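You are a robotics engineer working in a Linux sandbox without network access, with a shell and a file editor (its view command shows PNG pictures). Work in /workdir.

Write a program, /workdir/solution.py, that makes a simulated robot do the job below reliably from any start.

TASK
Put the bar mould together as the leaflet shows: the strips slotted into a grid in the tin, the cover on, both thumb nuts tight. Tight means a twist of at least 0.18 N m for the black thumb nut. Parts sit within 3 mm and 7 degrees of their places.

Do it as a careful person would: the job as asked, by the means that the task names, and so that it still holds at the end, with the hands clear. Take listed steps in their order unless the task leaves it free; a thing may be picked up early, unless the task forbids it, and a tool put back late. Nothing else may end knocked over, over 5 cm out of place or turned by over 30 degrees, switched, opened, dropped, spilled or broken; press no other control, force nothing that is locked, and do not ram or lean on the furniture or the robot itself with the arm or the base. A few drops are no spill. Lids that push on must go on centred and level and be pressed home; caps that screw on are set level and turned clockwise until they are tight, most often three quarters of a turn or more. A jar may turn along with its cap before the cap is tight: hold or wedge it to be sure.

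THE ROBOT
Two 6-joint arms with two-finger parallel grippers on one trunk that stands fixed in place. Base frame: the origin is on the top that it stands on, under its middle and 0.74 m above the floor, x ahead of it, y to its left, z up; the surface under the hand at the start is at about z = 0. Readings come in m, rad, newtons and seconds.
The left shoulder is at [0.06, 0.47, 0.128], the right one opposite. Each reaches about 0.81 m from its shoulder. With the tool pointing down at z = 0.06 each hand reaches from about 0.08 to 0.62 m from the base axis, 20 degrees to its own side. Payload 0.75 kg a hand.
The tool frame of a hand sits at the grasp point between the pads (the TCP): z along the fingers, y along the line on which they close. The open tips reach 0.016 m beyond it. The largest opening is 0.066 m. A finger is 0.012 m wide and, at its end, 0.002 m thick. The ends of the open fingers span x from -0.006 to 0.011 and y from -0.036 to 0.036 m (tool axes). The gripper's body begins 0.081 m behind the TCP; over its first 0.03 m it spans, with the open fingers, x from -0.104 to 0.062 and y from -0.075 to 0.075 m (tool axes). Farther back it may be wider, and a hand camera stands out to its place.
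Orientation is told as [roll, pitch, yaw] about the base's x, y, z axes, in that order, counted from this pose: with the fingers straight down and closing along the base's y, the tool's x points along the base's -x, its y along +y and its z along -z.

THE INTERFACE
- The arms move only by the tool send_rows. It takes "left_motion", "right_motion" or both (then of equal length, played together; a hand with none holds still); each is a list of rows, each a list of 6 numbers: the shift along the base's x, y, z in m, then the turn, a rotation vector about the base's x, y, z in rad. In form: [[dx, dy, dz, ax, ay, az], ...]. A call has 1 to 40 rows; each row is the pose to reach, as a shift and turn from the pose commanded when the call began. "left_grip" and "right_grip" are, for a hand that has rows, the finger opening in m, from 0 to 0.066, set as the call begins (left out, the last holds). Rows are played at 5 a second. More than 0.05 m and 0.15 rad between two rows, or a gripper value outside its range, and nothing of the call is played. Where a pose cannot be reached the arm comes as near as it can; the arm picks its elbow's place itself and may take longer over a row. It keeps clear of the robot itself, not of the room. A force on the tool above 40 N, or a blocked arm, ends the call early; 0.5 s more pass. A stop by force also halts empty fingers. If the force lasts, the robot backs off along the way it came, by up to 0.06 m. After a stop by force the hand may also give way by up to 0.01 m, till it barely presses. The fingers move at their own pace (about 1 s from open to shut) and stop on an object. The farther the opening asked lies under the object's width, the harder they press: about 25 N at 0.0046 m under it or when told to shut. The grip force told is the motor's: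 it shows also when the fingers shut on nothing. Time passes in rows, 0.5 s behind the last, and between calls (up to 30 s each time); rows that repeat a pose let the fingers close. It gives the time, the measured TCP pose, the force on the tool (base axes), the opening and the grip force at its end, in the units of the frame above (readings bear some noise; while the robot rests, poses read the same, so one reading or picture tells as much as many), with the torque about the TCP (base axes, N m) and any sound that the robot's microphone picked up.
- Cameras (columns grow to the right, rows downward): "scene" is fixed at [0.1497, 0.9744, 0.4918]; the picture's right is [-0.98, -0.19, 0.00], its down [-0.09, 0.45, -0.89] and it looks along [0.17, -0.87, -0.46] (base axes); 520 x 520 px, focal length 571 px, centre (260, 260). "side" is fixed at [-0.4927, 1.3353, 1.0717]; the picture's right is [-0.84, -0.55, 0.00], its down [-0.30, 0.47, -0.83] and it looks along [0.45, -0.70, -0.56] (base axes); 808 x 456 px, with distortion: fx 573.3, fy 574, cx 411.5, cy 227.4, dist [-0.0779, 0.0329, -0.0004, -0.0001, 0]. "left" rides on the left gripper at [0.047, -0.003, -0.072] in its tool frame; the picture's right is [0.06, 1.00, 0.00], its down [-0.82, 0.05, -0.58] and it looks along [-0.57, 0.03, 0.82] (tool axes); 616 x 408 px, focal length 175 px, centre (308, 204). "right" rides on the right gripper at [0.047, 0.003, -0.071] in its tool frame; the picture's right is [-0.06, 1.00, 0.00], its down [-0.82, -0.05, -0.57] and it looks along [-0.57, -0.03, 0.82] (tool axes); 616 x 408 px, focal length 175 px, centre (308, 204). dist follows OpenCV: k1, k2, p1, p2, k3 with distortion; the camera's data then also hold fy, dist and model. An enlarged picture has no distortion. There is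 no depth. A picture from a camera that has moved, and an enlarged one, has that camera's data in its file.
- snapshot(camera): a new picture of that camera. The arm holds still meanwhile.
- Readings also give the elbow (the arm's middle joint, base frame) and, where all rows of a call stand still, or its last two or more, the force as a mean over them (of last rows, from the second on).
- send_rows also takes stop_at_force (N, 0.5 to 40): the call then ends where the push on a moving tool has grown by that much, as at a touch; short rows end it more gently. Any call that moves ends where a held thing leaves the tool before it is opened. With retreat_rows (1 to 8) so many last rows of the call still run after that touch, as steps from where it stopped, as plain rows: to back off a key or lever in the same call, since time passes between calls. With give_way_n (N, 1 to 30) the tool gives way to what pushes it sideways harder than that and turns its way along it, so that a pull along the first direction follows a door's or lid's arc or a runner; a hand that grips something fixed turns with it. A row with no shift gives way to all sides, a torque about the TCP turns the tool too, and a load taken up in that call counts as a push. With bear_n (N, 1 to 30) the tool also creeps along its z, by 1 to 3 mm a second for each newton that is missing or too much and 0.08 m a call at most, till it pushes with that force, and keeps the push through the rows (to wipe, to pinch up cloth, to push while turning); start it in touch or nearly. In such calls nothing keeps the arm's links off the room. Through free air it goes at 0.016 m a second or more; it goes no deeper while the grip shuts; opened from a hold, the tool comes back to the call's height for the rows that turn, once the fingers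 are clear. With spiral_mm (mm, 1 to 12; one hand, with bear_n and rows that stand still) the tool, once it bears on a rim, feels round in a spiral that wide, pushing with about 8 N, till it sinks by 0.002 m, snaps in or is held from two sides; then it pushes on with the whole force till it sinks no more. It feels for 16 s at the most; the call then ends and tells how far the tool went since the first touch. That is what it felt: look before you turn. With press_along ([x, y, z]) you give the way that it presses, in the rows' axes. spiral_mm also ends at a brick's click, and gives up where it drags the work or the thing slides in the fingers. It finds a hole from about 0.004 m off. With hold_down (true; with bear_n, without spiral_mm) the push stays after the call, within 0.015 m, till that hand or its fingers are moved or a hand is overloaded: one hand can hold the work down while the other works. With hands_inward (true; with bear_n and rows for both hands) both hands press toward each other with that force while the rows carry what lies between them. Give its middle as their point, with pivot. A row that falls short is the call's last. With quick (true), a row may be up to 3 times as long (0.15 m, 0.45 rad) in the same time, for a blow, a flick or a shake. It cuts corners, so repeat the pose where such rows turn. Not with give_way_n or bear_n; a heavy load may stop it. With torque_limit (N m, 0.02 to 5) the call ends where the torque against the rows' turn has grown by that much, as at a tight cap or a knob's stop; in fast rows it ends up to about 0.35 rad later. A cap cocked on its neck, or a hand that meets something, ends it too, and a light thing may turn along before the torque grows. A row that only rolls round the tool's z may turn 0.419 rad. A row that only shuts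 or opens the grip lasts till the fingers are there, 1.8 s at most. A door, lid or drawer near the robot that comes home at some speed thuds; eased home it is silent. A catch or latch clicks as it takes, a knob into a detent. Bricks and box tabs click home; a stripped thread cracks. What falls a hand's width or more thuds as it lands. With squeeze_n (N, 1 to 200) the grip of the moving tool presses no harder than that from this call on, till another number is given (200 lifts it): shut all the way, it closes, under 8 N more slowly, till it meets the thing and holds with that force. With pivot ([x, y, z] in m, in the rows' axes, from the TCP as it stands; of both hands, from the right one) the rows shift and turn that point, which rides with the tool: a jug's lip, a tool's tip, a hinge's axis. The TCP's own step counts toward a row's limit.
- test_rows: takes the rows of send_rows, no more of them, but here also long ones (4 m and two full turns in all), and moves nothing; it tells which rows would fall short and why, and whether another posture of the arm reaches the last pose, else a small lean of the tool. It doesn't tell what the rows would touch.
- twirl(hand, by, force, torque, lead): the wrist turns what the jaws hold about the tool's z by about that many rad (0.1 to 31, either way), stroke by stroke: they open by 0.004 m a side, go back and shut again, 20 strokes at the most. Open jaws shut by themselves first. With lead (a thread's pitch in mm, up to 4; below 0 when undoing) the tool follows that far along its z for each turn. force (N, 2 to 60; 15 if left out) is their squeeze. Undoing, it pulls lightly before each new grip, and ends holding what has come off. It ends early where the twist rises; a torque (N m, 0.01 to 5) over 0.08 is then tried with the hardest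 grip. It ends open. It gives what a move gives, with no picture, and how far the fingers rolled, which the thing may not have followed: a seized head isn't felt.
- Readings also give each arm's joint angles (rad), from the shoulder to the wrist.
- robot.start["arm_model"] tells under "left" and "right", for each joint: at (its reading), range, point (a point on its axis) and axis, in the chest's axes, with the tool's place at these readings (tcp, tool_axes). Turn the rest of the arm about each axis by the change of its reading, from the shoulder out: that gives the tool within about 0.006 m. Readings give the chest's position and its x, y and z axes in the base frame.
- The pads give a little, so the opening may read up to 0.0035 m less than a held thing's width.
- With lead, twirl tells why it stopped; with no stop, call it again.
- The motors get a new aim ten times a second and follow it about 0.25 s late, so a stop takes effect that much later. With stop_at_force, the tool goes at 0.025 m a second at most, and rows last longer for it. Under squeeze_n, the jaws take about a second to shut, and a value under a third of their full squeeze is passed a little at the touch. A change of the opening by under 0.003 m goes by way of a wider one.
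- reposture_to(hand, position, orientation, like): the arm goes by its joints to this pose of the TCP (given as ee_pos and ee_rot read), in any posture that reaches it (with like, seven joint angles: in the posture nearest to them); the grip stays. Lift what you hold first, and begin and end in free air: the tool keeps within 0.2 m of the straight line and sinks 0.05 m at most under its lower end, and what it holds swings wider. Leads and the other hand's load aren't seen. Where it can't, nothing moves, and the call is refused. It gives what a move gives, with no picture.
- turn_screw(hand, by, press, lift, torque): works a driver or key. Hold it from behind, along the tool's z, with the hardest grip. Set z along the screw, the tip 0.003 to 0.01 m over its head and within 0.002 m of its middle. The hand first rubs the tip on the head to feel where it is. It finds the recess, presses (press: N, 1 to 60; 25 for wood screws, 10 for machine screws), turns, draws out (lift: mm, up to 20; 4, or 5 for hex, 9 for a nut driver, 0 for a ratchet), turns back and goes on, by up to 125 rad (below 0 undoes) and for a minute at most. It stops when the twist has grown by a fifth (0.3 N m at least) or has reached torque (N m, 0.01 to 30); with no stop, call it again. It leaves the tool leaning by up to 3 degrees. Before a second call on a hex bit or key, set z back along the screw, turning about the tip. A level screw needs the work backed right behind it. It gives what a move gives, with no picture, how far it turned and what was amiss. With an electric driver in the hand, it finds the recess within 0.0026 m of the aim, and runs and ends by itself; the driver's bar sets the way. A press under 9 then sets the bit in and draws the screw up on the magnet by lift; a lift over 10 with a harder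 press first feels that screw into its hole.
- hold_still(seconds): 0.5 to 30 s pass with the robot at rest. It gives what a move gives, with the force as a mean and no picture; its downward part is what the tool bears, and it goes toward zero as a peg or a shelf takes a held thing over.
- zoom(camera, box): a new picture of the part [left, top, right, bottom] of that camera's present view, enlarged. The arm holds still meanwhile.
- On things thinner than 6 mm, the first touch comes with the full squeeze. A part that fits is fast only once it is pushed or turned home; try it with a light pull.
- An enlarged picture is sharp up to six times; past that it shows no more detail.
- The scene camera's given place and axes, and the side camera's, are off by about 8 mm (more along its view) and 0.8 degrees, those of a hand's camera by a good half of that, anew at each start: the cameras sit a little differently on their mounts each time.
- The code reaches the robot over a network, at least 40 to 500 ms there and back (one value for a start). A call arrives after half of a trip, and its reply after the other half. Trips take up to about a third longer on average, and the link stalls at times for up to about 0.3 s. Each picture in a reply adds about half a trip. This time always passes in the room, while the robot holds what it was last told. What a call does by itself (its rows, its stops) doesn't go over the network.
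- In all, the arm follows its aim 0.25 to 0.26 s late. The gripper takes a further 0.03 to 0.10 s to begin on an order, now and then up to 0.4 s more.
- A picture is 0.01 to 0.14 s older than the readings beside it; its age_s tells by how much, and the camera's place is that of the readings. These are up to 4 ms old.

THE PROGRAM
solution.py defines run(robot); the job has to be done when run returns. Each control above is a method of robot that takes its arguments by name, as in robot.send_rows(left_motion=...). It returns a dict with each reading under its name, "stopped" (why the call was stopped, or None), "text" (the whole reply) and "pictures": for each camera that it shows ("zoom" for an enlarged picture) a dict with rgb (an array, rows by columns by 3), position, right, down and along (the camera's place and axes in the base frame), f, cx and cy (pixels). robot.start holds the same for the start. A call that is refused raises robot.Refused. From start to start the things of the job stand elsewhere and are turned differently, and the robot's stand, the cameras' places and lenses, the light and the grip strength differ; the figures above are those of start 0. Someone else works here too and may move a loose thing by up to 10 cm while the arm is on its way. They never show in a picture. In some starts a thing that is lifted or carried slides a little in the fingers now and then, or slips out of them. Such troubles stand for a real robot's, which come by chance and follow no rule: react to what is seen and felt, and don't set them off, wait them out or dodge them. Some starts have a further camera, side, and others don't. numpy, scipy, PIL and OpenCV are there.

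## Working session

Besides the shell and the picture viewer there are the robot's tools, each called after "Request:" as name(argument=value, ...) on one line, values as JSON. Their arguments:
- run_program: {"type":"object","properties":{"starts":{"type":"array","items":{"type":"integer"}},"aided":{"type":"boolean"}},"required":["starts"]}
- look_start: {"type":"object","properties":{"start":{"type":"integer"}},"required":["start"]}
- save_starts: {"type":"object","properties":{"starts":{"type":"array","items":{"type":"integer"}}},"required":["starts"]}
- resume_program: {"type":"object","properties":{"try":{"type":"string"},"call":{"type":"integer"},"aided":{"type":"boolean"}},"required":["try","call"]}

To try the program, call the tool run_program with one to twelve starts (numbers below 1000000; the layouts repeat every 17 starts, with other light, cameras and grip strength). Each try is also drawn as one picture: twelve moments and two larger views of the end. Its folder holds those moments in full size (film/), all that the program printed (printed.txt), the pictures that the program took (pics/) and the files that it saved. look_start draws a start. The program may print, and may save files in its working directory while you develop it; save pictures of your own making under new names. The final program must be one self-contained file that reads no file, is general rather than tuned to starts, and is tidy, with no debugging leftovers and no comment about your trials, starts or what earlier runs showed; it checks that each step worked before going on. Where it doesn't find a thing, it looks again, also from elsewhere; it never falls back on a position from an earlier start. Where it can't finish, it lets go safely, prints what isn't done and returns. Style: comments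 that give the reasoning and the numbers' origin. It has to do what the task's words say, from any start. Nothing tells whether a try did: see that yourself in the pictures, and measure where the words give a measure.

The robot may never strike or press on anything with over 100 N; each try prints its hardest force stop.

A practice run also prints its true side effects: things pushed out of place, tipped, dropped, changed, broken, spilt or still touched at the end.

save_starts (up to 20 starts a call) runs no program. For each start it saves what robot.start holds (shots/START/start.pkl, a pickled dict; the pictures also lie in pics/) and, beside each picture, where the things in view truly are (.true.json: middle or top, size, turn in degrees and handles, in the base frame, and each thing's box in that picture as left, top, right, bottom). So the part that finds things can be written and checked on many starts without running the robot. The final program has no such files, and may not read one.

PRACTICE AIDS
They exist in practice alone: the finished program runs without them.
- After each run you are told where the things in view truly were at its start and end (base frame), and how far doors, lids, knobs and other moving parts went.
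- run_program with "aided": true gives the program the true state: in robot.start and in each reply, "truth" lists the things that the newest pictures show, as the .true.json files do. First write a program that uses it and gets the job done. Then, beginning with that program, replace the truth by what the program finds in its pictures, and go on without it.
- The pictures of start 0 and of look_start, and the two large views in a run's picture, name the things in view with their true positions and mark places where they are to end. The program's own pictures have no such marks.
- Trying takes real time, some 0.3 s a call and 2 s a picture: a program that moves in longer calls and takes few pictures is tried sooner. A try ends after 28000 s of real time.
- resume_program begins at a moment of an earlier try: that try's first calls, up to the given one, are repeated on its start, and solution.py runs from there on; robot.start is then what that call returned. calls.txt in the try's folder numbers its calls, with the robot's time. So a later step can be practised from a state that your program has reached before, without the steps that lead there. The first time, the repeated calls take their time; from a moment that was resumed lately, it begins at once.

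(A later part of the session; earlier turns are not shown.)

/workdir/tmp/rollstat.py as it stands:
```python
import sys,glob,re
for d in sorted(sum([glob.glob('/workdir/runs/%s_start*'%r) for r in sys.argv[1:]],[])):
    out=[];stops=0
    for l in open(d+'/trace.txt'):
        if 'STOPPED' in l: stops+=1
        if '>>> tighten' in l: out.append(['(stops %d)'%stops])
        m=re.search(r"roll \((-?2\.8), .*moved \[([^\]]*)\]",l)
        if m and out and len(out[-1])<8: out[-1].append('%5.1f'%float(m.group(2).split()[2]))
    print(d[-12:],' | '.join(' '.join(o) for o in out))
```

Request:
run_program(starts=[225,306,308,309,310,311,312,313,314,315,316,317], aided=true)

```text
start 225: the program ran to its end; ended at 1220 s after 604 calls; force stops 0; side effects: none; picture: runs/028_start225/film.png
truly, at the start (base frame, m): long slotted strip middle [0.241, 0.4, 0.019], turned -90.0 degrees; long slotted strip middle [0.277, 0.4, 0.019], turned -90.0 degrees; long slotted strip middle [0.313, 0.4, 0.019], turned -90.0 degrees; short slotted strip middle [0.349, 0.4, 0.019], turned -90.0 degrees; short slotted strip middle [0.385, 0.4, 0.019], turned -90.0 degrees; short slotted strip middle [0.421, 0.4, 0.019], turned -90.0 degrees; short slotted strip middle [0.457, 0.4, 0.019], turned -90.0 degrees; short slotted strip middle [0.493, 0.4, 0.019], turned -90.0 degrees; bar mould cover middle [0.363, -0.156, 0.016], turned 3.0 degrees; black thumb nut middle [0.489, 0.234, 0.008], turned 169.0 degrees; black thumb nut middle [0.422, -0.024, 0.008], turned -166.0 degrees; thin guide pillar middle [0.437, -0.37, 0.054], turned -90.0 degrees; dark punch middle [0.367, -0.37, 0.032], turned -90.0 degrees; thick guide pillar middle [0.437, -0.31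, 0.054], turned -90.0 degrees; brass stop pin middle [0.302, -0.37, 0.019], turned -90.0 degrees; dark punch middle [0.367, -0.31, 0.032], turned -90.0 degrees
truly, at the end (base frame, m): long slotted strip middle [0.336, 0.134, 0.025], turned -90.0 degrees; long slotted strip middle [0.368, 0.134, 0.025], turned -90.0 degrees; long slotted strip middle [0.4, 0.134, 0.025], turned -90.0 degrees; short slotted strip middle [0.368, 0.07, 0.025], turned 0.0 degrees; short slotted strip middle [0.368, 0.101, 0.025], turned 0.0 degrees; short slotted strip middle [0.368, 0.133, 0.025], turned 0.0 degrees; short slotted strip middle [0.369, 0.165, 0.025], turned 0.0 degrees; short slotted strip middle [0.369, 0.198, 0.025], turned 0.0 degrees; bar mould cover middle [0.368, 0.134, 0.058], turned 90.0 degrees; black thumb nut middle [0.368, 0.248, 0.052], turned -83.0 degrees; black thumb nut middle [0.368, 0.02, 0.052], turned -96.0 degrees; dark punch middle [0.367, -0.37, 0.032], turned -90.0 degrees; brass stop pin middle [0.302, -0.37, 0.019], turned -90.0 degrees; round die middle [0.247, -0.465, 0.014], turned -90.0 degrees; dark punch middle [0.367, -0.31, 0.032], turned -90.0 degrees; thin guide pillar middle [0.437, -0.37, 0.054], turned -90.0 degrees
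strip 1 is in its place
strip 2 is in its place
strip 3 is in its place
strip 4 is in its place
strip 5 is in its place
strip 6 is in its place
strip 7 is in its place
strip 8 is in its place
the cover is in its place
Trouble: thumb nut 1 is not where it was
thumb nut 1 is in its place
thumb nut 2 is in its place
thumb nut 1 is tight
thumb nut 2 is tight
calls 605 real 1175

start 306: the program ran to its end; ended at 1001 s after 605 calls; force stops 0; side effects: none; picture: runs/028_start306/film.png
truly, at the start (base frame, m): long slotted strip middle [0.241, 0.45, 0.019], turned -90.0 degrees; long slotted strip middle [0.277, 0.45, 0.019], turned -90.0 degrees; long slotted strip middle [0.313, 0.45, 0.019], turned -90.0 degrees; short slotted strip middle [0.349, 0.45, 0.019], turned -90.0 degrees; short slotted strip middle [0.385, 0.45, 0.019], turned -90.0 degrees; short slotted strip middle [0.421, 0.45, 0.019], turned -90.0 degrees; short slotted strip middle [0.457, 0.45, 0.019], turned -90.0 degrees; short slotted strip middle [0.493, 0.45, 0.019], turned -90.0 degrees; bar mould cover middle [0.232, -0.113, 0.016], turned 164.0 degrees; black thumb nut middle [0.21, 0.03, 0.008], turned 109.0 degrees; black thumb nut middle [0.487, 0.105, 0.008], turned 39.0 degrees; silver stripper bar middle [0.452, -0.545, 0.016], turned -90.0 degrees; thin guide pillar middle [0.437, -0.32, 0.054], turned -90.0 degrees; dark punch middle [0.367, -0.32, 0.032], turned -90.0 degrees; blue punch plate middle [0.512, -0.545, 0.017], turned -90.0 degrees; round die middle [0.247, -0.47, 0.014], turned -90.0 degrees
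truly, at the end (base frame, m): long slotted strip middle [0.336, 0.185, 0.025], turned -90.0 degrees; long slotted strip middle [0.368, 0.185, 0.025], turned -90.0 degrees; long slotted strip middle [0.4, 0.185, 0.025], turned -90.0 degrees; short slotted strip middle [0.368, 0.122, 0.025], turned 0.0 degrees; short slotted strip middle [0.368, 0.153, 0.025], turned 0.0 degrees; short slotted strip middle [0.368, 0.185, 0.025], turned 0.0 degrees; short slotted strip middle [0.368, 0.217, 0.025], turned 0.0 degrees; short slotted strip middle [0.368, 0.249, 0.025], turned 0.0 degrees; bar mould cover middle [0.367, 0.186, 0.058], turned 90.0 degrees; black thumb nut middle [0.368, 0.299, 0.052], turned 126.0 degrees; black thumb nut middle [0.368, 0.071, 0.052], turned -42.0 degrees; dark punch middle [0.367, -0.32, 0.032], turned -90.0 degrees; round die middle [0.247, -0.415, 0.014], turned -90.0 degrees; round die middle [0.247, -0.47, 0.014], turned -90.0 degrees; brass stop pin middle [0.302, -0.32, 0.019], turned -90.0 degrees; thin guide pillar middle [0.437, -0.32, 0.054], turned -90.0 degrees
strip 1 is in its place
strip 2 is in its place
strip 3 is in its place
strip 4 is in its place
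strip 5 is in its place
strip 6 is in its place
strip 7 is in its place
strip 8 is in its place
the cover is in its place
thumb nut 1 is in its place
thumb nut 2 is in its place
thumb nut 1 is tight
Trouble: thumb nut 2 jams on its stud
thumb nut 2 is tight
calls 606 real 1046

start 308: the program ran to its end; ended at 1028 s after 554 calls; force stops 0; side effects: none; picture: runs/028_start308/film.png
truly, at the start (base frame, m): long slotted strip middle [0.241, 0.4, 0.019], turned -90.0 degrees; long slotted strip middle [0.277, 0.4, 0.019], turned -90.0 degrees; long slotted strip middle [0.313, 0.4, 0.019], turned -90.0 degrees; short slotted strip middle [0.349, 0.4, 0.019], turned -90.0 degrees; short slotted strip middle [0.385, 0.4, 0.019], turned -90.0 degrees; short slotted strip middle [0.421, 0.4, 0.019], turned -90.0 degrees; short slotted strip middle [0.457, 0.4, 0.019], turned -90.0 degrees; short slotted strip middle [0.493, 0.4, 0.019], turned -90.0 degrees; bar mould cover middle [0.308, -0.135, 0.016], turned -1.0 degrees; black thumb nut middle [0.251, 0.202, 0.008], turned -87.0 degrees; black thumb nut middle [0.191, 0.079, 0.008], turned 57.0 degrees; thin guide pillar middle [0.437, -0.37, 0.054], turned -90.0 degrees; dark punch middle [0.367, -0.37, 0.032], turned -90.0 degrees; thick guide pillar middle [0.437, -0.31, 0.054], turned -90.0 degrees; brass stop pin middle [0.302, -0.37, 0.019], turned -90.0 degrees; dark punch middle [0.367, -0.31, 0.032], turned -90.0 degrees
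truly, at the end (base frame, m): long slotted strip middle [0.336, 0.134, 0.025], turned -90.0 degrees; long slotted strip middle [0.368, 0.134, 0.025], turned -90.0 degrees; long slotted strip middle [0.4, 0.135, 0.025], turned -90.0 degrees; short slotted strip middle [0.368, 0.07, 0.025], turned 0.0 degrees; short slotted strip middle [0.368, 0.103, 0.025], turned 0.0 degrees; short slotted strip middle [0.368, 0.134, 0.025], turned 0.0 degrees; short slotted strip middle [0.368, 0.166, 0.025], turned 0.0 degrees; short slotted strip middle [0.367, 0.199, 0.025], turned 0.0 degrees; bar mould cover middle [0.368, 0.134, 0.058], turned 90.0 degrees; black thumb nut middle [0.368, 0.02, 0.052], turned -78.0 degrees; black thumb nut middle [0.368, 0.248, 0.052], turned 76.0 degrees; dark punch middle [0.367, -0.37, 0.032], turned -90.0 degrees; brass stop pin middle [0.302, -0.37, 0.019], turned -90.0 degrees; dark punch middle [0.367, -0.31, 0.032], turned -90.0 degrees; round die middle [0.247, -0.465, 0.014], turned -90.0 degrees; thin guide pillar middle [0.437, -0.37, 0.054], turned -90.0 degrees
strip 1 is in its place
strip 2 is in its place
strip 3 is in its place
strip 4 is in its place
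strip 5 is in its place
strip 6 is in its place
strip 7 is in its place
strip 8 is in its place
the cover is in its place
thumb nut 1 is in its place
thumb nut 2 is in its place
thumb nut 1 is tight
thumb nut 2 is tight
calls 555 real 1056

start 309: the program ran to its end; ended at 1222 s after 686 calls; force stops 0; side effects: none; picture: runs/028_start309/film.png
truly, at the start (base frame, m): long slotted strip middle [0.241, 0.4, 0.019], turned -90.0 degrees; long slotted strip middle [0.277, 0.4, 0.019], turned -90.0 degrees; long slotted strip middle [0.313, 0.4, 0.019], turned -90.0 degrees; short slotted strip middle [0.349, 0.4, 0.019], turned -90.0 degrees; short slotted strip middle [0.385, 0.4, 0.019], turned -90.0 degrees; short slotted strip middle [0.421, 0.4, 0.019], turned -90.0 degrees; short slotted strip middle [0.457, 0.4, 0.019], turned -90.0 degrees; short slotted strip middle [0.493, 0.4, 0.019], turned -90.0 degrees; bar mould cover middle [0.243, -0.135, 0.016], turned -14.0 degrees; black thumb nut middle [0.194, 0.134, 0.008], turned 177.0 degrees; black thumb nut middle [0.457, -0.128, 0.008], turned 77.0 degrees; thin guide pillar middle [0.437, -0.37, 0.054], turned -90.0 degrees; dark punch middle [0.367, -0.37, 0.032], turned -90.0 degrees; thick guide pillar middle [0.437, -0.31, 0.054], turned -90.0 degrees; brass stop pin middle [0.302, -0.37, 0.019], turned -90.0 degrees; dark punch middle [0.367, -0.31, 0.032], turned -90.0 degrees
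truly, at the end (base frame, m): long slotted strip middle [0.336, 0.134, 0.025], turned -90.0 degrees; long slotted strip middle [0.368, 0.134, 0.025], turned -90.0 degrees; long slotted strip middle [0.4, 0.134, 0.025], turned -90.0 degrees; short slotted strip middle [0.368, 0.069, 0.025], turned 0.0 degrees; short slotted strip middle [0.368, 0.102, 0.025], turned 0.0 degrees; short slotted strip middle [0.369, 0.133, 0.025], turned 0.0 degrees; short slotted strip middle [0.369, 0.165, 0.025], turned 0.0 degrees; short slotted strip middle [0.369, 0.198, 0.025], turned 0.0 degrees; bar mould cover middle [0.368, 0.135, 0.058], turned 90.0 degrees; black thumb nut middle [0.368, 0.02, 0.052], turned -143.0 degrees; black thumb nut middle [0.368, 0.248, 0.052], turned 93.0 degrees; dark punch middle [0.367, -0.37, 0.032], turned -90.0 degrees; brass stop pin middle [0.302, -0.37, 0.019], turned -90.0 degrees; round die middle [0.247, -0.465, 0.014], turned -90.0 degrees; dark punch middle [0.367, -0.31, 0.032], turned -90.0 degrees; thin guide pillar middle [0.437, -0.37, 0.054], turned -90.0 degrees
strip 1 is in its place
strip 2 is in its place
strip 3 is in its place
strip 4 is in its place
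strip 5 is in its place
strip 6 is in its place
strip 7 is in its place
strip 8 is in its place
the cover is in its place
thumb nut 1 is in its place
thumb nut 2 is in its place
thumb nut 1 is tight
thumb nut 2 is tight
calls 687 real 1245

start 310: the program ran to its end; ended at 1004 s after 598 calls; force stops 0; side effects: none; picture: runs/028_start310/film.png
truly, at the start (base frame, m): long slotted strip middle [0.241, 0.4, 0.019], turned -90.0 degrees; long slotted strip middle [0.277, 0.4, 0.019], turned -90.0 degrees; long slotted strip middle [0.313, 0.4, 0.019], turned -90.0 degrees; short slotted strip middle [0.349, 0.4, 0.019], turned -90.0 degrees; short slotted strip middle [0.385, 0.4, 0.019], turned -90.0 degrees; short slotted strip middle [0.421, 0.4, 0.019], turned -90.0 degrees; short slotted strip middle [0.457, 0.4, 0.019], turned -90.0 degrees; short slotted strip middle [0.493, 0.4, 0.019], turned -90.0 degrees; bar mould cover middle [0.363, -0.156, 0.016], turned 3.0 degrees; black thumb nut middle [0.489, 0.234, 0.008], turned 169.0 degrees; black thumb nut middle [0.422, -0.024, 0.008], turned -166.0 degrees; thin guide pillar middle [0.437, -0.37, 0.054], turned -90.0 degrees; dark punch middle [0.367, -0.37, 0.032], turned -90.0 degrees; thick guide pillar middle [0.437, -0.31, 0.054], turned -90.0 degrees; brass stop pin middle [0.302, -0.37, 0.019], turned -90.0 degrees; dark punch middle [0.367, -0.31, 0.032], turned -90.0 degrees
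truly, at the end (base frame, m): long slotted strip middle [0.336, 0.134, 0.025], turned -90.0 degrees; long slotted strip middle [0.368, 0.134, 0.025], turned -90.0 degrees; long slotted strip middle [0.4, 0.134, 0.025], turned -90.0 degrees; short slotted strip middle [0.368, 0.07, 0.025], turned 0.0 degrees; short slotted strip middle [0.368, 0.102, 0.025], turned 0.0 degrees; short slotted strip middle [0.368, 0.134, 0.025], turned 0.0 degrees; short slotted strip middle [0.368, 0.166, 0.025], turned 0.0 degrees; short slotted strip middle [0.367, 0.199, 0.025], turned 0.0 degrees; bar mould cover middle [0.367, 0.134, 0.058], turned 90.0 degrees; black thumb nut middle [0.368, 0.248, 0.052], turned -80.0 degrees; black thumb nut middle [0.368, 0.02, 0.052], turned -158.0 degrees; dark punch middle [0.367, -0.37, 0.032], turned -90.0 degrees; brass stop pin middle [0.302, -0.37, 0.019], turned -90.0 degrees; round die middle [0.247, -0.465, 0.014], turned -90.0 degrees; dark punch middle [0.367, -0.31, 0.032], turned -90.0 degrees; thin guide pillar middle [0.437, -0.37, 0.054], turned -90.0 degrees
strip 1 is in its place
strip 2 is in its place
strip 3 is in its place
strip 4 is in its place
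strip 5 is in its place
strip 6 is in its place
strip 7 is in its place
strip 8 is in its place
the cover is in its place
thumb nut 1 is in its place
thumb nut 2 is in its place
thumb nut 1 is tight
thumb nut 2 is tight
calls 599 real 1043

start 311: the program ran to its end; ended at 1092 s after 684 calls; force stops 0; side effects: none; picture: runs/028_start311/film.png
truly, at the start (base frame, m): long slotted strip middle [0.241, 0.4, 0.019], turned -90.0 degrees; long slotted strip middle [0.277, 0.4, 0.019], turned -90.0 degrees; long slotted strip middle [0.313, 0.4, 0.019], turned -90.0 degrees; short slotted strip middle [0.349, 0.4, 0.019], turned -90.0 degrees; short slotted strip middle [0.385, 0.4, 0.019], turned -90.0 degrees; short slotted strip middle [0.421, 0.4, 0.019], turned -90.0 degrees; short slotted strip middle [0.457, 0.4, 0.019], turned -90.0 degrees; short slotted strip middle [0.493, 0.4, 0.019], turned -90.0 degrees; bar mould cover middle [0.201, -0.153, 0.016], turned 157.0 degrees; black thumb nut middle [0.14, 0.346, 0.008], turned -3.0 degrees; black thumb nut middle [0.228, 0.026, 0.008], turned -42.0 degrees; thin guide pillar middle [0.437, -0.37, 0.054], turned -90.0 degrees; dark punch middle [0.367, -0.37, 0.032], turned -90.0 degrees; thick guide pillar middle [0.437, -0.31, 0.054], turned -90.0 degrees; brass stop pin middle [0.302, -0.37, 0.019], turned -90.0 degrees; dark punch middle [0.367, -0.31, 0.032], turned -90.0 degrees
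truly, at the end (base frame, m): long slotted strip middle [0.336, 0.134, 0.025], turned -90.0 degrees; long slotted strip middle [0.368, 0.134, 0.025], turned -90.0 degrees; long slotted strip middle [0.4, 0.134, 0.025], turned -90.0 degrees; short slotted strip middle [0.368, 0.07, 0.025], turned 0.0 degrees; short slotted strip middle [0.367, 0.102, 0.025], turned 0.0 degrees; short slotted strip middle [0.368, 0.134, 0.025], turned 0.0 degrees; short slotted strip middle [0.368, 0.166, 0.025], turned 0.0 degrees; short slotted strip middle [0.368, 0.199, 0.025], turned 0.0 degrees; bar mould cover middle [0.368, 0.135, 0.058], turned 90.0 degrees; black thumb nut middle [0.368, 0.02, 0.052], turned -102.0 degrees; black thumb nut middle [0.368, 0.248, 0.052], turned -22.0 degrees; dark punch middle [0.367, -0.37, 0.032], turned -90.0 degrees; brass stop pin middle [0.302, -0.37, 0.019], turned -90.0 degrees; dark punch middle [0.367, -0.31, 0.032], turned -90.0 degrees; thin guide pillar middle [0.437, -0.37, 0.054], turned -90.0 degrees; round die middle [0.247, -0.465, 0.014], turned -90.0 degrees
strip 1 is in its place
strip 2 is in its place
strip 3 is in its place
strip 4 is in its place
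strip 5 is in its place
strip 6 is in its place
strip 7 is in its place
strip 8 is in its place
the cover is in its place
thumb nut 1 is in its place
thumb nut 2 is in its place
thumb nut 1 is tight
thumb nut 2 is tight
calls 685 real 1158

start 312: the program ran to its end; ended at 953 s after 598 calls; force stops 0; side effects: none; picture: runs/028_start312/film.png
truly, at the start (base frame, m): long slotted strip middle [0.241, 0.4, 0.019], turned -90.0 degrees; long slotted strip middle [0.277, 0.4, 0.019], turned -90.0 degrees; long slotted strip middle [0.313, 0.4, 0.019], turned -90.0 degrees; short slotted strip middle [0.349, 0.4, 0.019], turned -90.0 degrees; short slotted strip middle [0.385, 0.4, 0.019], turned -90.0 degrees; short slotted strip middle [0.421, 0.4, 0.019], turned -90.0 degrees; short slotted strip middle [0.457, 0.4, 0.019], turned -90.0 degrees; short slotted strip middle [0.493, 0.4, 0.019], turned -90.0 degrees; bar mould cover middle [0.37, -0.169, 0.016], turned -2.0 degrees; black thumb nut middle [0.161, 0.049, 0.008], turned 12.0 degrees; black thumb nut middle [0.444, -0.035, 0.008], turned 174.0 degrees; thin guide pillar middle [0.437, -0.37, 0.054], turned -90.0 degrees; dark punch middle [0.367, -0.37, 0.032], turned -90.0 degrees; thick guide pillar middle [0.437, -0.31, 0.054], turned -90.0 degrees; brass stop pin middle [0.302, -0.37, 0.019], turned -90.0 degrees; dark punch middle [0.367, -0.31, 0.032], turned -90.0 degrees
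truly, at the end (base frame, m): long slotted strip middle [0.336, 0.135, 0.025], turned -90.0 degrees; long slotted strip middle [0.368, 0.135, 0.025], turned -90.0 degrees; long slotted strip middle [0.4, 0.135, 0.025], turned -90.0 degrees; short slotted strip middle [0.368, 0.07, 0.025], turned 0.0 degrees; short slotted strip middle [0.368, 0.103, 0.025], turned 0.0 degrees; short slotted strip middle [0.368, 0.134, 0.025], turned 0.0 degrees; short slotted strip middle [0.368, 0.166, 0.025], turned 0.0 degrees; short slotted strip middle [0.368, 0.199, 0.025], turned -1.0 degrees; bar mould cover middle [0.368, 0.134, 0.058], turned -90.0 degrees; black thumb nut middle [0.368, 0.249, 0.052], turned 7.0 degrees; black thumb nut middle [0.367, 0.021, 0.052], turned -116.0 degrees; dark punch middle [0.367, -0.37, 0.032], turned -90.0 degrees; brass stop pin middle [0.302, -0.37, 0.019], turned -90.0 degrees; round die middle [0.247, -0.465, 0.014], turned -90.0 degrees; dark punch middle [0.367, -0.31, 0.032], turned -90.0 degrees; thin guide pillar middle [0.437, -0.37, 0.054], turned -90.0 degrees
strip 1 is in its place
strip 2 is in its place
strip 3 is in its place
strip 4 is in its place
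strip 5 is in its place
strip 6 is in its place
strip 7 is in its place
strip 8 is in its place
the cover is in its place
thumb nut 1 is in its place
thumb nut 2 is in its place
thumb nut 1 is tight
thumb nut 2 is tight
calls 599 real 1054

start 313: the program ran to its end; ended at 988 s after 619 calls; force stops 0; side effects: none; picture: runs/028_start313/film.png
truly, at the start (base frame, m): long slotted strip middle [0.241, 0.4, 0.019], turned -90.0 degrees; long slotted strip middle [0.277, 0.4, 0.019], turned -90.0 degrees; long slotted strip middle [0.313, 0.4, 0.019], turned -90.0 degrees; short slotted strip middle [0.349, 0.4, 0.019], turned -90.0 degrees; short slotted strip middle [0.385, 0.4, 0.019], turned -90.0 degrees; short slotted strip middle [0.421, 0.4, 0.019], turned -90.0 degrees; short slotted strip middle [0.457, 0.4, 0.019], turned -90.0 degrees; short slotted strip middle [0.493, 0.4, 0.019], turned -90.0 degrees; bar mould cover middle [0.442, -0.158, 0.016], turned 12.0 degrees; black thumb nut middle [0.036, 0.265, 0.008], turned 164.0 degrees; black thumb nut middle [0.233, 0.185, 0.008], turned 3.0 degrees; thin guide pillar middle [0.437, -0.37, 0.054], turned -90.0 degrees; dark punch middle [0.367, -0.37, 0.032], turned -90.0 degrees; thick guide pillar middle [0.437, -0.31, 0.054], turned -90.0 degrees; brass stop pin middle [0.302, -0.37, 0.019], turned -90.0 degrees; dark punch middle [0.367, -0.31, 0.032], turned -90.0 degrees
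truly, at the end (base frame, m): long slotted strip middle [0.335, 0.135, 0.025], turned -90.0 degrees; long slotted strip middle [0.367, 0.135, 0.025], turned -90.0 degrees; long slotted strip middle [0.399, 0.135, 0.025], turned -91.0 degrees; short slotted strip middle [0.367, 0.072, 0.025], turned 0.0 degrees; short slotted strip middle [0.367, 0.103, 0.025], turned -1.0 degrees; short slotted strip middle [0.368, 0.135, 0.025], turned 0.0 degrees; short slotted strip middle [0.368, 0.167, 0.025], turned 0.0 degrees; short slotted strip middle [0.368, 0.199, 0.025], turned 0.0 degrees; bar mould cover middle [0.367, 0.136, 0.058], turned 89.0 degrees; black thumb nut middle [0.366, 0.021, 0.052], turned -97.0 degrees; black thumb nut middle [0.368, 0.249, 0.052], turned 19.0 degrees; dark punch middle [0.367, -0.37, 0.032], turned -90.0 degrees; brass stop pin middle [0.302, -0.37, 0.019], turned -90.0 degrees; round die middle [0.247, -0.465, 0.014], turned -90.0 degrees; dark punch middle [0.367, -0.31, 0.032], turned -90.0 degrees; thin guide pillar middle [0.437, -0.37, 0.054], turned -90.0 degrees
strip 1 is in its place
strip 2 is in its place
strip 3 is in its place
strip 4 is in its place
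strip 5 is in its place
strip 6 is in its place
strip 7 is in its place
strip 8 is in its place
the cover is in its place
thumb nut 1 is in its place
thumb nut 2 is in its place
thumb nut 1 is tight
thumb nut 2 is tight
calls 620 real 1054

start 314: the program ran to its end; ended at 902 s after 564 calls; force stops 0; side effects: none; picture: runs/028_start314/film.png
truly, at the start (base frame, m): long slotted strip middle [0.241, 0.45, 0.019], turned -90.0 degrees; long slotted strip middle [0.277, 0.45, 0.019], turned -90.0 degrees; long slotted strip middle [0.313, 0.45, 0.019], turned -90.0 degrees; short slotted strip middle [0.349, 0.45, 0.019], turned -90.0 degrees; short slotted strip middle [0.385, 0.45, 0.019], turned -90.0 degrees; short slotted strip middle [0.421, 0.45, 0.019], turned -90.0 degrees; short slotted strip middle [0.457, 0.45, 0.019], turned -90.0 degrees; short slotted strip middle [0.493, 0.45, 0.019], turned -90.0 degrees; bar mould cover middle [0.253, -0.098, 0.016], turned -139.0 degrees; black thumb nut middle [0.241, 0.21, 0.008], turned 69.0 degrees; black thumb nut middle [0.481, 0.179, 0.008], turned -52.0 degrees; silver stripper bar middle [0.452, -0.545, 0.016], turned -90.0 degrees; thin guide pillar middle [0.437, -0.32, 0.054], turned -90.0 degrees; dark punch middle [0.367, -0.32, 0.032], turned -90.0 degrees; blue punch plate middle [0.512, -0.545, 0.017], turned -90.0 degrees; round die middle [0.247, -0.47, 0.014], turned -90.0 degrees
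truly, at the end (base frame, m): long slotted strip middle [0.336, 0.184, 0.025], turned -90.0 degrees; long slotted strip middle [0.368, 0.184, 0.025], turned -90.0 degrees; long slotted strip middle [0.4, 0.184, 0.025], turned -90.0 degrees; short slotted strip middle [0.368, 0.12, 0.025], turned 0.0 degrees; short slotted strip middle [0.368, 0.152, 0.025], turned 0.0 degrees; short slotted strip middle [0.367, 0.184, 0.025], turned 0.0 degrees; short slotted strip middle [0.368, 0.217, 0.025], turned 180.0 degrees; short slotted strip middle [0.368, 0.248, 0.025], turned 180.0 degrees; bar mould cover middle [0.368, 0.186, 0.058], turned -90.0 degrees; black thumb nut middle [0.368, 0.071, 0.052], turned 105.0 degrees; black thumb nut middle [0.368, 0.299, 0.052], turned 27.0 degrees; dark punch middle [0.367, -0.32, 0.032], turned -90.0 degrees; round die middle [0.247, -0.415, 0.014], turned -90.0 degrees; round die middle [0.247, -0.47, 0.014], turned -90.0 degrees; brass stop pin middle [0.302, -0.32, 0.019], turned -90.0 degrees; thin guide pillar middle [0.437, -0.32, 0.054], turned -90.0 degrees
strip 1 is in its place
strip 2 is in its place
strip 3 is in its place
strip 4 is in its place
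strip 5 is in its place
strip 6 is in its place
strip 7 is in its place
strip 8 is in its place
the cover is in its place
thumb nut 1 is in its place
thumb nut 2 is in its place
thumb nut 1 is tight
thumb nut 2 is tight
calls 565 real 981

start 315: the program ran to its end; ended at 1203 s after 582 calls; force stops 0; side effects: none; picture: runs/028_start315/film.png
truly, at the start (base frame, m): long slotted strip middle [0.241, 0.4, 0.019], turned -90.0 degrees; long slotted strip middle [0.277, 0.4, 0.019], turned -90.0 degrees; long slotted strip middle [0.313, 0.4, 0.019], turned -90.0 degrees; short slotted strip middle [0.349, 0.4, 0.019], turned -90.0 degrees; short slotted strip middle [0.385, 0.4, 0.019], turned -90.0 degrees; short slotted strip middle [0.421, 0.4, 0.019], turned -90.0 degrees; short slotted strip middle [0.457, 0.4, 0.019], turned -90.0 degrees; short slotted strip middle [0.493, 0.4, 0.019], turned -90.0 degrees; bar mould cover middle [0.248, -0.127, 0.016], turned 163.0 degrees; black thumb nut middle [0.471, 0.087, 0.008], turned -81.0 degrees; black thumb nut middle [0.241, 0.103, 0.008], turned -29.0 degrees; thin guide pillar middle [0.437, -0.37, 0.054], turned -90.0 degrees; dark punch middle [0.367, -0.37, 0.032], turned -90.0 degrees; thick guide pillar middle [0.437, -0.31, 0.054], turned -90.0 degrees; brass stop pin middle [0.302, -0.37, 0.019], turned -90.0 degrees; dark punch middle [0.367, -0.31, 0.032], turned -90.0 degrees
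truly, at the end (base frame, m): long slotted strip middle [0.336, 0.134, 0.025], turned -90.0 degrees; long slotted strip middle [0.368, 0.134, 0.025], turned -90.0 degrees; long slotted strip middle [0.4, 0.134, 0.025], turned -90.0 degrees; short slotted strip middle [0.368, 0.07, 0.025], turned 0.0 degrees; short slotted strip middle [0.368, 0.103, 0.025], turned 0.0 degrees; short slotted strip middle [0.368, 0.134, 0.025], turned 0.0 degrees; short slotted strip middle [0.368, 0.166, 0.025], turned 0.0 degrees; short slotted strip middle [0.368, 0.199, 0.025], turned 0.0 degrees; bar mould cover middle [0.367, 0.134, 0.058], turned 90.0 degrees; black thumb nut middle [0.368, 0.02, 0.052], turned -104.0 degrees; black thumb nut middle [0.368, 0.248, 0.052], turned -8.0 degrees; dark punch middle [0.367, -0.37, 0.032], turned -90.0 degrees; brass stop pin middle [0.302, -0.37, 0.019], turned -90.0 degrees; thin guide pillar middle [0.437, -0.37, 0.054], turned -90.0 degrees; dark punch middle [0.367, -0.31, 0.032], turned -90.0 degrees; round die middle [0.247, -0.465, 0.014], turned -90.0 degrees
strip 1 is in its place
strip 2 is in its place
strip 3 is in its place
strip 4 is in its place
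strip 5 is in its place
strip 6 is in its place
strip 7 is in its place
strip 8 is in its place
the cover is in its place
thumb nut 1 is in its place
thumb nut 2 is in its place
thumb nut 1 is tight
thumb nut 2 is tight
calls 583 real 1157

start 316: the program ran to its end; ended at 886 s after 506 calls; force stops 0; side effects: none; picture: runs/028_start316/film.png
truly, at the start (base frame, m): long slotted strip middle [0.191, 0.5, 0.019], turned -90.0 degrees; long slotted strip middle [0.227, 0.5, 0.019], turned -90.0 degrees; long slotted strip middle [0.263, 0.5, 0.019], turned -90.0 degrees; short slotted strip middle [0.299, 0.5, 0.019], turned -90.0 degrees; short slotted strip middle [0.335, 0.5, 0.019], turned -90.0 degrees; short slotted strip middle [0.371, 0.5, 0.019], turned -90.0 degrees; short slotted strip middle [0.407, 0.5, 0.019], turned -90.0 degrees; short slotted strip middle [0.443, 0.5, 0.019], turned -90.0 degrees; bar mould cover middle [0.279, -0.049, 0.016], turned -164.0 degrees; black thumb nut middle [0.191, 0.214, 0.008], turned -52.0 degrees; black thumb nut middle [0.435, 0.169, 0.008], turned -164.0 degrees; silver stripper bar middle [0.402, -0.495, 0.016], turned -90.0 degrees; blue punch plate middle [0.462, -0.495, 0.017], turned -90.0 degrees; leaflet middle [0.596, -0.495, 0.133], turned -90.0 degrees; thin guide pillar middle [0.387, -0.27, 0.054], turned -90.0 degrees; dark punch middle [0.317, -0.27, 0.032], turned -90.0 degrees
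truly, at the end (base frame, m): long slotted strip middle [0.285, 0.235, 0.025], turned -90.0 degrees; long slotted strip middle [0.317, 0.235, 0.025], turned 90.0 degrees; long slotted strip middle [0.349, 0.234, 0.025], turned 90.0 degrees; short slotted strip middle [0.317, 0.171, 0.025], turned 180.0 degrees; short slotted strip middle [0.317, 0.202, 0.025], turned 180.0 degrees; short slotted strip middle [0.318, 0.234, 0.025], turned 180.0 degrees; short slotted strip middle [0.318, 0.266, 0.025], turned 180.0 degrees; short slotted strip middle [0.318, 0.299, 0.025], turned 180.0 degrees; bar mould cover middle [0.318, 0.234, 0.058], turned 90.0 degrees; black thumb nut middle [0.317, 0.121, 0.052], turned -17.0 degrees; black thumb nut middle [0.318, 0.349, 0.052], turned -22.0 degrees; dark punch middle [0.317, -0.27, 0.032], turned -90.0 degrees; round die middle [0.197, -0.42, 0.014], turned -90.0 degrees; round die middle [0.197, -0.365, 0.014], turned -90.0 degrees; thin guide pillar middle [0.387, -0.27, 0.054], turned -90.0 degrees; silver stripper bar middle [0.402, -0.495, 0.016], turned -90.0 degrees
strip 1 is in its place
strip 2 is in its place
strip 3 is in its place
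strip 4 is in its place
strip 5 is in its place
strip 6 is in its place
strip 7 is in its place
strip 8 is in its place
the cover is in its place
thumb nut 1 is in its place
thumb nut 2 is in its place
thumb nut 1 is tight
thumb nut 2 is tight
calls 507 real 944

start 317: the program ran to its end; ended at 2931 s after 1376 calls; force stops 0; side effects: none; picture: runs/028_start317/film.png
truly, at the start (base frame, m): long slotted strip middle [0.241, 0.5, 0.019], turned -90.0 degrees; long slotted strip middle [0.277, 0.5, 0.019], turned -90.0 degrees; long slotted strip middle [0.313, 0.5, 0.019], turned -90.0 degrees; short slotted strip middle [0.349, 0.5, 0.019], turned -90.0 degrees; short slotted strip middle [0.385, 0.5, 0.019], turned -90.0 degrees; short slotted strip middle [0.421, 0.5, 0.019], turned -90.0 degrees; short slotted strip middle [0.457, 0.5, 0.019], turned -90.0 degrees; short slotted strip middle [0.493, 0.5, 0.019], turned -90.0 degrees; bar mould cover middle [0.363, -0.041, 0.016], turned 16.0 degrees; black thumb nut middle [0.204, 0.416, 0.008], turned 160.0 degrees; black thumb nut middle [0.168, 0.329, 0.008], turned -59.0 degrees; silver stripper bar middle [0.452, -0.495, 0.016], turned -90.0 degrees; blue punch plate middle [0.512, -0.495, 0.017], turned -90.0 degrees; round die middle [0.247, -0.42, 0.014], turned -90.0 degrees; thin guide pillar middle [0.437, -0.27, 0.054], turned -90.0 degrees; dark punch middle [0.367, -0.27, 0.032], turned -90.0 degrees
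truly, at the end (base frame, m): long slotted strip middle [0.336, 0.234, 0.025], turned 90.0 degrees; long slotted strip middle [0.368, 0.235, 0.025], turned -90.0 degrees; long slotted strip middle [0.4, 0.235, 0.025], turned -90.0 degrees; short slotted strip middle [0.368, 0.17, 0.025], turned -180.0 degrees; short slotted strip middle [0.368, 0.202, 0.025], turned 0.0 degrees; short slotted strip middle [0.368, 0.234, 0.025], turned 1.0 degrees; short slotted strip middle [0.367, 0.267, 0.025], turned 0.0 degrees; short slotted strip middle [0.368, 0.299, 0.025], turned 1.0 degrees; bar mould cover middle [0.367, 0.235, 0.058], turned -90.0 degrees; black thumb nut middle [0.368, 0.349, 0.058], turned 162.0 degrees; black thumb nut middle [0.122, 0.377, 0.008], turned -60.0 degrees; round die middle [0.247, -0.42, 0.014], turned -90.0 degrees; round die middle [0.247, -0.365, 0.014], turned -90.0 degrees; dark punch middle [0.367, -0.27, 0.032], turned -90.0 degrees; brass stop pin middle [0.302, -0.27, 0.019], turned -90.0 degrees; thin guide pillar middle [0.437, -0.27, 0.054], turned -90.0 degrees
strip 1 is in its place
strip 2 is in its place
strip 3 is in its place
strip 4 is in its place
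strip 5 is in its place
strip 6 is in its place
strip 7 is in its place
strip 8 is in its place
the cover is in its place
Trouble: thumb nut 1 is not where it was
thumb nut 1 is in its place
Trouble: thumb nut 2 was not found
Trouble: thumb nut 2 was not found
Trouble: thumb nut 2 was not found
Trouble: thumb nut 2 was not found
Trouble: thumb nut 2 was not found
Trouble: thumb nut 2 was not found
Not done: thumb nut 2 is not in its place
Not done: thumb nut 1 is not tight
Not done: thumb nut 2 is not tight
calls 1377 real 2317
```

```bash
cd /workdir; python3 tmp/rollstat.py 028; W=190 ./t 028 317 'CHECKPOINT thumb_nut_1' '' 'see . .*nut|TROUBLE|>>> [plf]|match.*\(' | head -50
```

```text
028_start225 (stops 0)  -0.4  -0.1   0.0  -0.5   0.1  -0.5  -0.0 | (stops 1)   0.8  -1.1  -0.2  -0.9  -0.5  -0.8   1.1
028_start306 (stops 0)  -0.6  -0.8  -0.1  -0.7  -0.1  -0.7  -0.3 | (stops 1)  -0.4  -0.1   0.2  -0.7  -1.1  -1.1  -1.5 | (stops 2)  -0.1
028_start308 (stops 0)  -0.1  -0.3   0.1  -0.6   0.3  -0.5   0.3 | (stops 1)  -2.3  -0.1  -1.2  -0.3   0.7  -0.9   1.2
028_start309 (stops 0)  -0.6  -0.4  -0.1  -0.1  -0.3  -0.5  -0.1 | (stops 1)  -2.5   0.6   1.1  -1.0  -1.6  -1.0  -1.0
028_start310 (stops 0)  -0.3  -0.5   0.7  -0.3   0.1  -0.3  -0.4 | (stops 1)  -2.6  -0.4   2.6   0.2   0.8  -0.9   0.2
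028_start311 (stops 0)  -2.0   1.4  -0.2  -0.5   0.1  -0.6  -0.0 | (stops 1)   0.3  -0.4   3.5  -0.2  -0.1  -0.5   3.4
028_start312 (stops 0)  -0.0  -0.1   0.0  -0.3   0.2  -0.6   0.0 | (stops 1)   0.6  -1.0  -2.6  -0.3   1.0  -0.5  -0.2
028_start313 (stops 0)  -0.0  -0.2   0.1  -0.4  -0.2  -0.6   0.0 | (stops 1)   0.3  -0.9   1.6   0.3   0.9  -0.7   0.0
028_start314 (stops 0)   0.3  -0.3   0.1  -0.3   0.1  -0.5  -0.0 | (stops 1)   1.2  -0.8  -0.1  -0.8   1.1  -1.6  -0.1
028_start315 (stops 0)  -0.1  -0.8   0.1  -1.0  -0.1  -0.1   0.1 | (stops 2)  -0.3  -0.3   0.1  -0.5   0.8  -0.0  -0.0
028_start316 (stops 0)  -0.3  -0.0   0.1  -0.6  -0.0  -0.8   0.3 | (stops 1)   0.2  -0.2   0.1  -0.4   0.0  -0.3  -0.3
028_start317 
#345 >>> find nut 1 clock 581.3
#345 match -> (([170., 330., 0.]), 0)
#347 match -> (([170., 330., 0.]), 0)
#347 see l nut 1 OK 47/52 tw [-0.4 -0.3 0.2 0.6 0. -0.] st [-0.4 -0.3 0. 0.1 -0. 0.] TRUE-B [-1.6 -0.7 -0.] yaw -59.0 tilt 0/0.0
#347 >>> plan nut 1 clock 585.7
#349 >>> pick nut 1 clock 585.7
#352 see l nut 1 OK 49/52 tw [-0.2 0.1 0.4 0.2 0.1 -0.] st [-0.6 -0.3 0.1 0.1 -0. 0.] TRUE-B [-1.4 -0.7 -0.1] yaw -59.0 tilt 0/0.0
#354 see l nut 1 NO 0/52 tw [0. 0. -0. -0. 0. 0.] st [-0.6 -0.3 0.1 0.1 -0. 0.] TRUE-B [-47.4 47.3 -0.1] yaw -60.0 tilt 0/0.0
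#354 TROUBLE nut 1 is not where it was
#355 >>> find nut 1 clock 599.0
#355 match -> (([206., 418., 0.]), 0)
#357 match -> (([204., 416., 0.]), 0)
#357 see l nut 1 OK 40/52 tw [0.7 0.6 -0.1 -0.2 0.1 -0.] st [0.7 0.6 -0. -0. 0. -0.] TRUE-B [-0.7 -0.6 0.] yaw -20.0 tilt 0/0.0
#357 >>> plan nut 1 clock 602.0
#359 >>> pick nut 1 clock 602.0
#362 see l nut 1 OK 48/52 tw [-0. 0.1 0.4 -0.3 0.3 -0.] st [0.7 0.7 0. -0.1 0.1 0.] TRUE-B [-0.7 -0.7 -0.] yaw -20.0 tilt 0/0.0
#364 see l nut 1 OK 46/52 tw [0.1 0.2 -0.3 0. 0.6 -0.] st [0.8 0.8 -0. -0.1 0.1 -0.] TRUE-B [-0.8 -0.8 0.] yaw -20.0 tilt 0/0.0
#366 see l nut 1 OK 40/52 tw [0.2 0.1 -0.7 0.6 2.5 -0.2] st [1. 0.9 -0.2 0. 0.4 -0.1] TRUE-B [-1. -0.9 0.2] yaw -20.0 tilt 0/0.0
#370 see l nut 1 OK 36/40 HELD tw [-0.2 -0. 0.3 7.3 27.2 0.] st [-0.1 -0. 0.3 6.6 24.2 -0.] TRUE-B [-1.5 -1.1 -0.1] yaw -19.2 tilt 1/1.2
#370 >>> lower nut 1 clock 620.6
#373 see l nut 1 OK 40/40 HELD tw [0.1 -0.1 0.2 -4.8 -11.4 -0.] st [-0. -0.1 0.5 3.3 14.3 0.] TRUE-B [-1.7 -1.7 -0.2] yaw -19.4 tilt 2/0.7
#381 see l nut 1 OK 32/40 HELD tw [-0.2 0. 0.2 7.7 20.2 0.] st [-0.2 -0.1 0.6 9.2 31.5 -0.] TRUE-B [-1.6 -1.6 0.1] yaw -19.1 tilt 1/1.0
#382 >>> let_go nut 1 the tin clock 640.3
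#386 >>> find nut 2 clock 644.7
#386 match -> (([204., 416., 0.]), 0)
#388 match -> (([410., -214., 0.]), 0)
#390 match -> (([368., -26., 0.]), 0)
#396 match -> (([390., -372., 0.]), 0)
#398 match -> (([390., -370., 0.]), 0)
#398 see r nut 2 NO 17/52 tw [-1.5 2.2 0. 0. -0. -0.] st [0. 0. 0. 0. 0. 0.] TRUE-B [-22. 719. 50.] yaw -18.0 tilt 0/0.0
#398 match -> (([320., -370., 0.]), 0)
#400 match -> (([320., -370., 0.]), 0)
#400 see r nut 2 NO 14/52 tw [-1. 2.8 0.1 0.2 0.1 -0.] st [0. 0. 0. 0. 0. 0.] TRUE-B [48. 719. 50.] yaw -18.0 tilt 0/0.0
#400 match -> (([514., -380., 0.]), 0)
#402 match -> (([520., -410., 0.]), 0)
#402 see r nut 2 NO 28/52 tw [5.4 23.4 0.2 -0.2 -0.2 0.] st [0. 0. 0. 0. 0. 0.] TRUE-B [-152. 759. 50.] yaw -18.0 tilt 0/0.0
#404 match -> (([592., -428., 0.]), 0)
#406 match -> (([350., -346., 0.]), 0)
#408 match -> (([350., -350., 0.]), 0)
#408 see r nut 2 NO 26/52 tw [0.2 3.8 -0.6 0.6 -0.4 -0.] st [0. 0. 0. 0. 0. 0.] TRUE-B [18. 699. 50.] yaw -18.0 tilt 0/0.0
#408 match -> (([514., -380., 0.]), 0)
#413 match -> (([594., -428., 0.]), 0)
#416 match -> (([584., -424., 0.]), 0)
#416 see r nut 2 NO 17/52 tw [5.8 3.2 0.1 0.1 0.1 -0.] st [0. 0. 0. 0. 0. 0.] TRUE-B [-216. 773. 50.] yaw -18.0 tilt 0/0.0
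#416 match -> (([378., 632., 0.]), 0)
#419 match -> (([520., -616., 0.]), 0)
#425 match -> (([520., -374., 0.]), 0)
#428 match -> (([430., 688., 0.]), 0)
#431 match -> (([468., 688., 0.]), 0)
#431 see l nut 2 NO 8/52 tw [-5.2 -2.2 -0. 0. 0. 0.] st [0. 0. 0. 0. 0. 0.] TRUE-B [-100. -339. 50.] yaw -18.0 tilt 0/0.0
```

```bash
cd /workdir && W=190 ./t 028 306 'CHECKPOINT tighten_thumb_nut_2' '' 'see . .*nut|TROUBLE|roll|STOPP' | tail -32
```

```text
#546 roll (0.09999999999999964, 0.07) {'torque_limit': 0.22} False q6 0.11 w 0.0258 T [-0.01, -0.22, 0.08] moved [-0.37 0.69 -0.61] [126.0, 85.0]
#548 roll (2.8, 0.3) {} False q6 2.79 w 0.0419 T [0.14, 0.1, 0.02] moved [-0.64 -0.05 0.03] [126.0, 85.0]
#549 see l nut 2 OK 47/52 tw [0. -0.3 -0.9 0.3 -3.8 0.] st [0.1 0.2 -3.7 -4.4 -4.4 0.] TRUE-B [-1.8 1.3 -0.] yaw 85.9 tilt 0/0.7
#552 roll (0.09999999999999964, 0.07) {'torque_limit': 0.22} False q6 0.11 w 0.0257 T [0.11, -0.17, 0.02] moved [0.07 -0.17 -0.46] [126.0, -69.0]
#554 roll (2.8, 0.3) {} False q6 2.79 w 0.0418 T [-0.16, -0.09, 0.03] moved [-0.09 -0.07 -1.08] [126.0, -69.0]
#555 see l nut 2 OK 47/52 tw [-0.1 -0.2 -0.6 -2. 1. -0.2] st [0.1 0.1 -4.1 -5.2 -3.9 0.] TRUE-B [-1.7 1.4 -0.6] yaw -68.1 tilt 0/0.7
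#558 roll (0.09999999999999964, 0.07) {'torque_limit': 0.22} False q6 0.11 w 0.0247 T [-0.04, -0.01, 0.08] moved [-0.51 0.2 -0.68] [126.0, 138.0]
#560 roll (2.8, 0.3) {} False q6 2.79 w 0.0416 T [0.23, 0.16, -0.03] moved [-1. -0.05 -1.43] [126.0, 138.0]
#561 see l nut 2 OK 45/52 tw [-0. 0.2 -0.3 -1.7 1.3 -0.] st [0.1 0.1 -4.4 -5.9 -3.4 0.] TRUE-B [-1.8 1.2 -0.3] yaw -41.1 tilt 0/0.6
#566 roll (0.09999999999999964, 0.07) {'torque_limit': 0.22} False q6 0.12 w 0.0254 T [-0.25, 0.01, 0.11] moved [0.05 -1.14 0.76] [126.0, -15.0]
#568 roll (2.8, 0.3) {} False q6 2.77 w 0.0425 T [-0.07, -0.1, 0.03] moved [0.68 0.09 0.34] [126.0, -15.0]
#569 see l nut 2 OK 47/52 tw [-0. -0. -0.2 -1.4 -1.8 -0.] st [0.1 0.1 -4.5 -6.5 -4.1 0.] TRUE-B [-1.7 1.3 -1.2] yaw -14.1 tilt 0/0.7
#572 STOPPED send_rows stopped in row 7 (left hand): the torque grew by the amount asked; 
#573 roll (0.09999999999999964, 0.07) {'torque_limit': 0.22} True q6 2.38 w 0.026 T [-0.3, -0.25, -0.13] moved [-0.63 0.48 -0.16] [126.0, -37.0]
#574 roll ((2.3321726456337184), 0.03) {} False q6 2.38 w 0.026 T [0.15, 0.07, 0.22] moved [0.17 -0.32 0.24] [126.0, -37.0]
#575 roll ((2.3298343972234634), 0.03) {} False q6 2.31 w 0.0257 T [0.14, 0.18, 0.14] moved [-0.54 -0.82 0.3] [126.0, -37.0]
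#576 roll ((2.2649229485224414), 0.03) {} False q6 2.27 w 0.0254 T [-0.22, -0.26, 0.13] moved [-0.43 -0.53 0.6] [126.0, -37.0]
#577 roll ((2.2168257661339092), 0.03) {} False q6 2.22 w 0.0251 T [0.28, 0.19, 0.19] moved [0.33 -0.36 0.5] [126.0, -37.0]
#578 roll ((2.1716720860215126), 0.03) {} False q6 2.17 w 0.0251 T [-0.17, -0.26, 0.25] moved [-0.04 0.5 0.08] [126.0, -38.0]
#579 roll ((2.1209576872132914), 0.03) {} False q6 2.12 w 0.025 T [0.21, 0.03, 0.27] moved [-0.18 -0.12 0.64] [126.0, -38.0]
#580 roll ((2.073614964605602), 0.03) {} False q6 2.07 w 0.025 T [0.28, 0.16, 0.25] moved [0.63 -0.45 1.03] [126.0, -39.0]
#581 roll ((2.0220624934494973), 0.03) {} False q6 2.03 w 0.025 T [-0.07, -0.21, 0.32] moved [-0.13 -0.1 0.09] [126.0, -40.0]
#584 see l nut 2 OK 43/52 tw [0.1 0.7 0.3 -0.4 0.7 0.1] st [0.1 0.3 -3.5 -6.7 -3.9 -0.] TRUE-B [-0.5 2.1 -2.2] yaw -39.4 tilt 0/0.7
#584 TROUBLE nut 2 jams on its stud
#589 see l nut 2 OK 43/52 tw [0. 0.1 -1. 1.2 1. 0.1] st [0.1 0.3 -4.2 -6.4 -3.6 -0.] TRUE-B [-0.8 1.9 -1.5] yaw -39.4 tilt 0/0.7
#592 roll (2.8, 0.3) {} False q6 2.80 w 0.0418 T [0.2, 0.14, -0.04] moved [-0.1 0.57 -0.1] [126.0, -40.0]
#593 see l nut 2 OK 45/52 tw [0.3 0.1 -0.5 -1.5 1.2 0.6] st [0.1 0.3 -4.6 -7. -3.1 -0.] TRUE-B [-1.1 1.8 -1.1] yaw -39.4 tilt 0/0.7
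#597 STOPPED send_rows stopped in row 3 (left hand): the torque grew by the amount asked; 
#598 roll (0.09999999999999964, 0.07) {'torque_limit': 0.22} True q6 2.69 w 0.0247 T [-0.3, -0.1, -0.12] moved [-0.19 -0.26 0.51] [126.0, -41.0]
#599 roll ((2.643026146067599), 0.03) {} False q6 2.69 w 0.0247 T [-0.02, -0.02, 0.29] moved [0.71 0.22 0.59] [126.0, -41.0]
#600 roll ((2.6400581387499398), 0.03) {} False q6 2.65 w 0.0247 T [0.12, -0.07, 0.31] moved [-0.1 -0.17 0.15] [126.0, -42.0]
#603 see l nut 2 OK 43/52 tw [0.3 0.6 0.4 -0.5 0.4 1.] st [0.1 0.4 -3.6 -6.8 -2.9 -0.] TRUE-B [-1.5 2. -2.1] yaw -41.6 tilt 0/0.6
```

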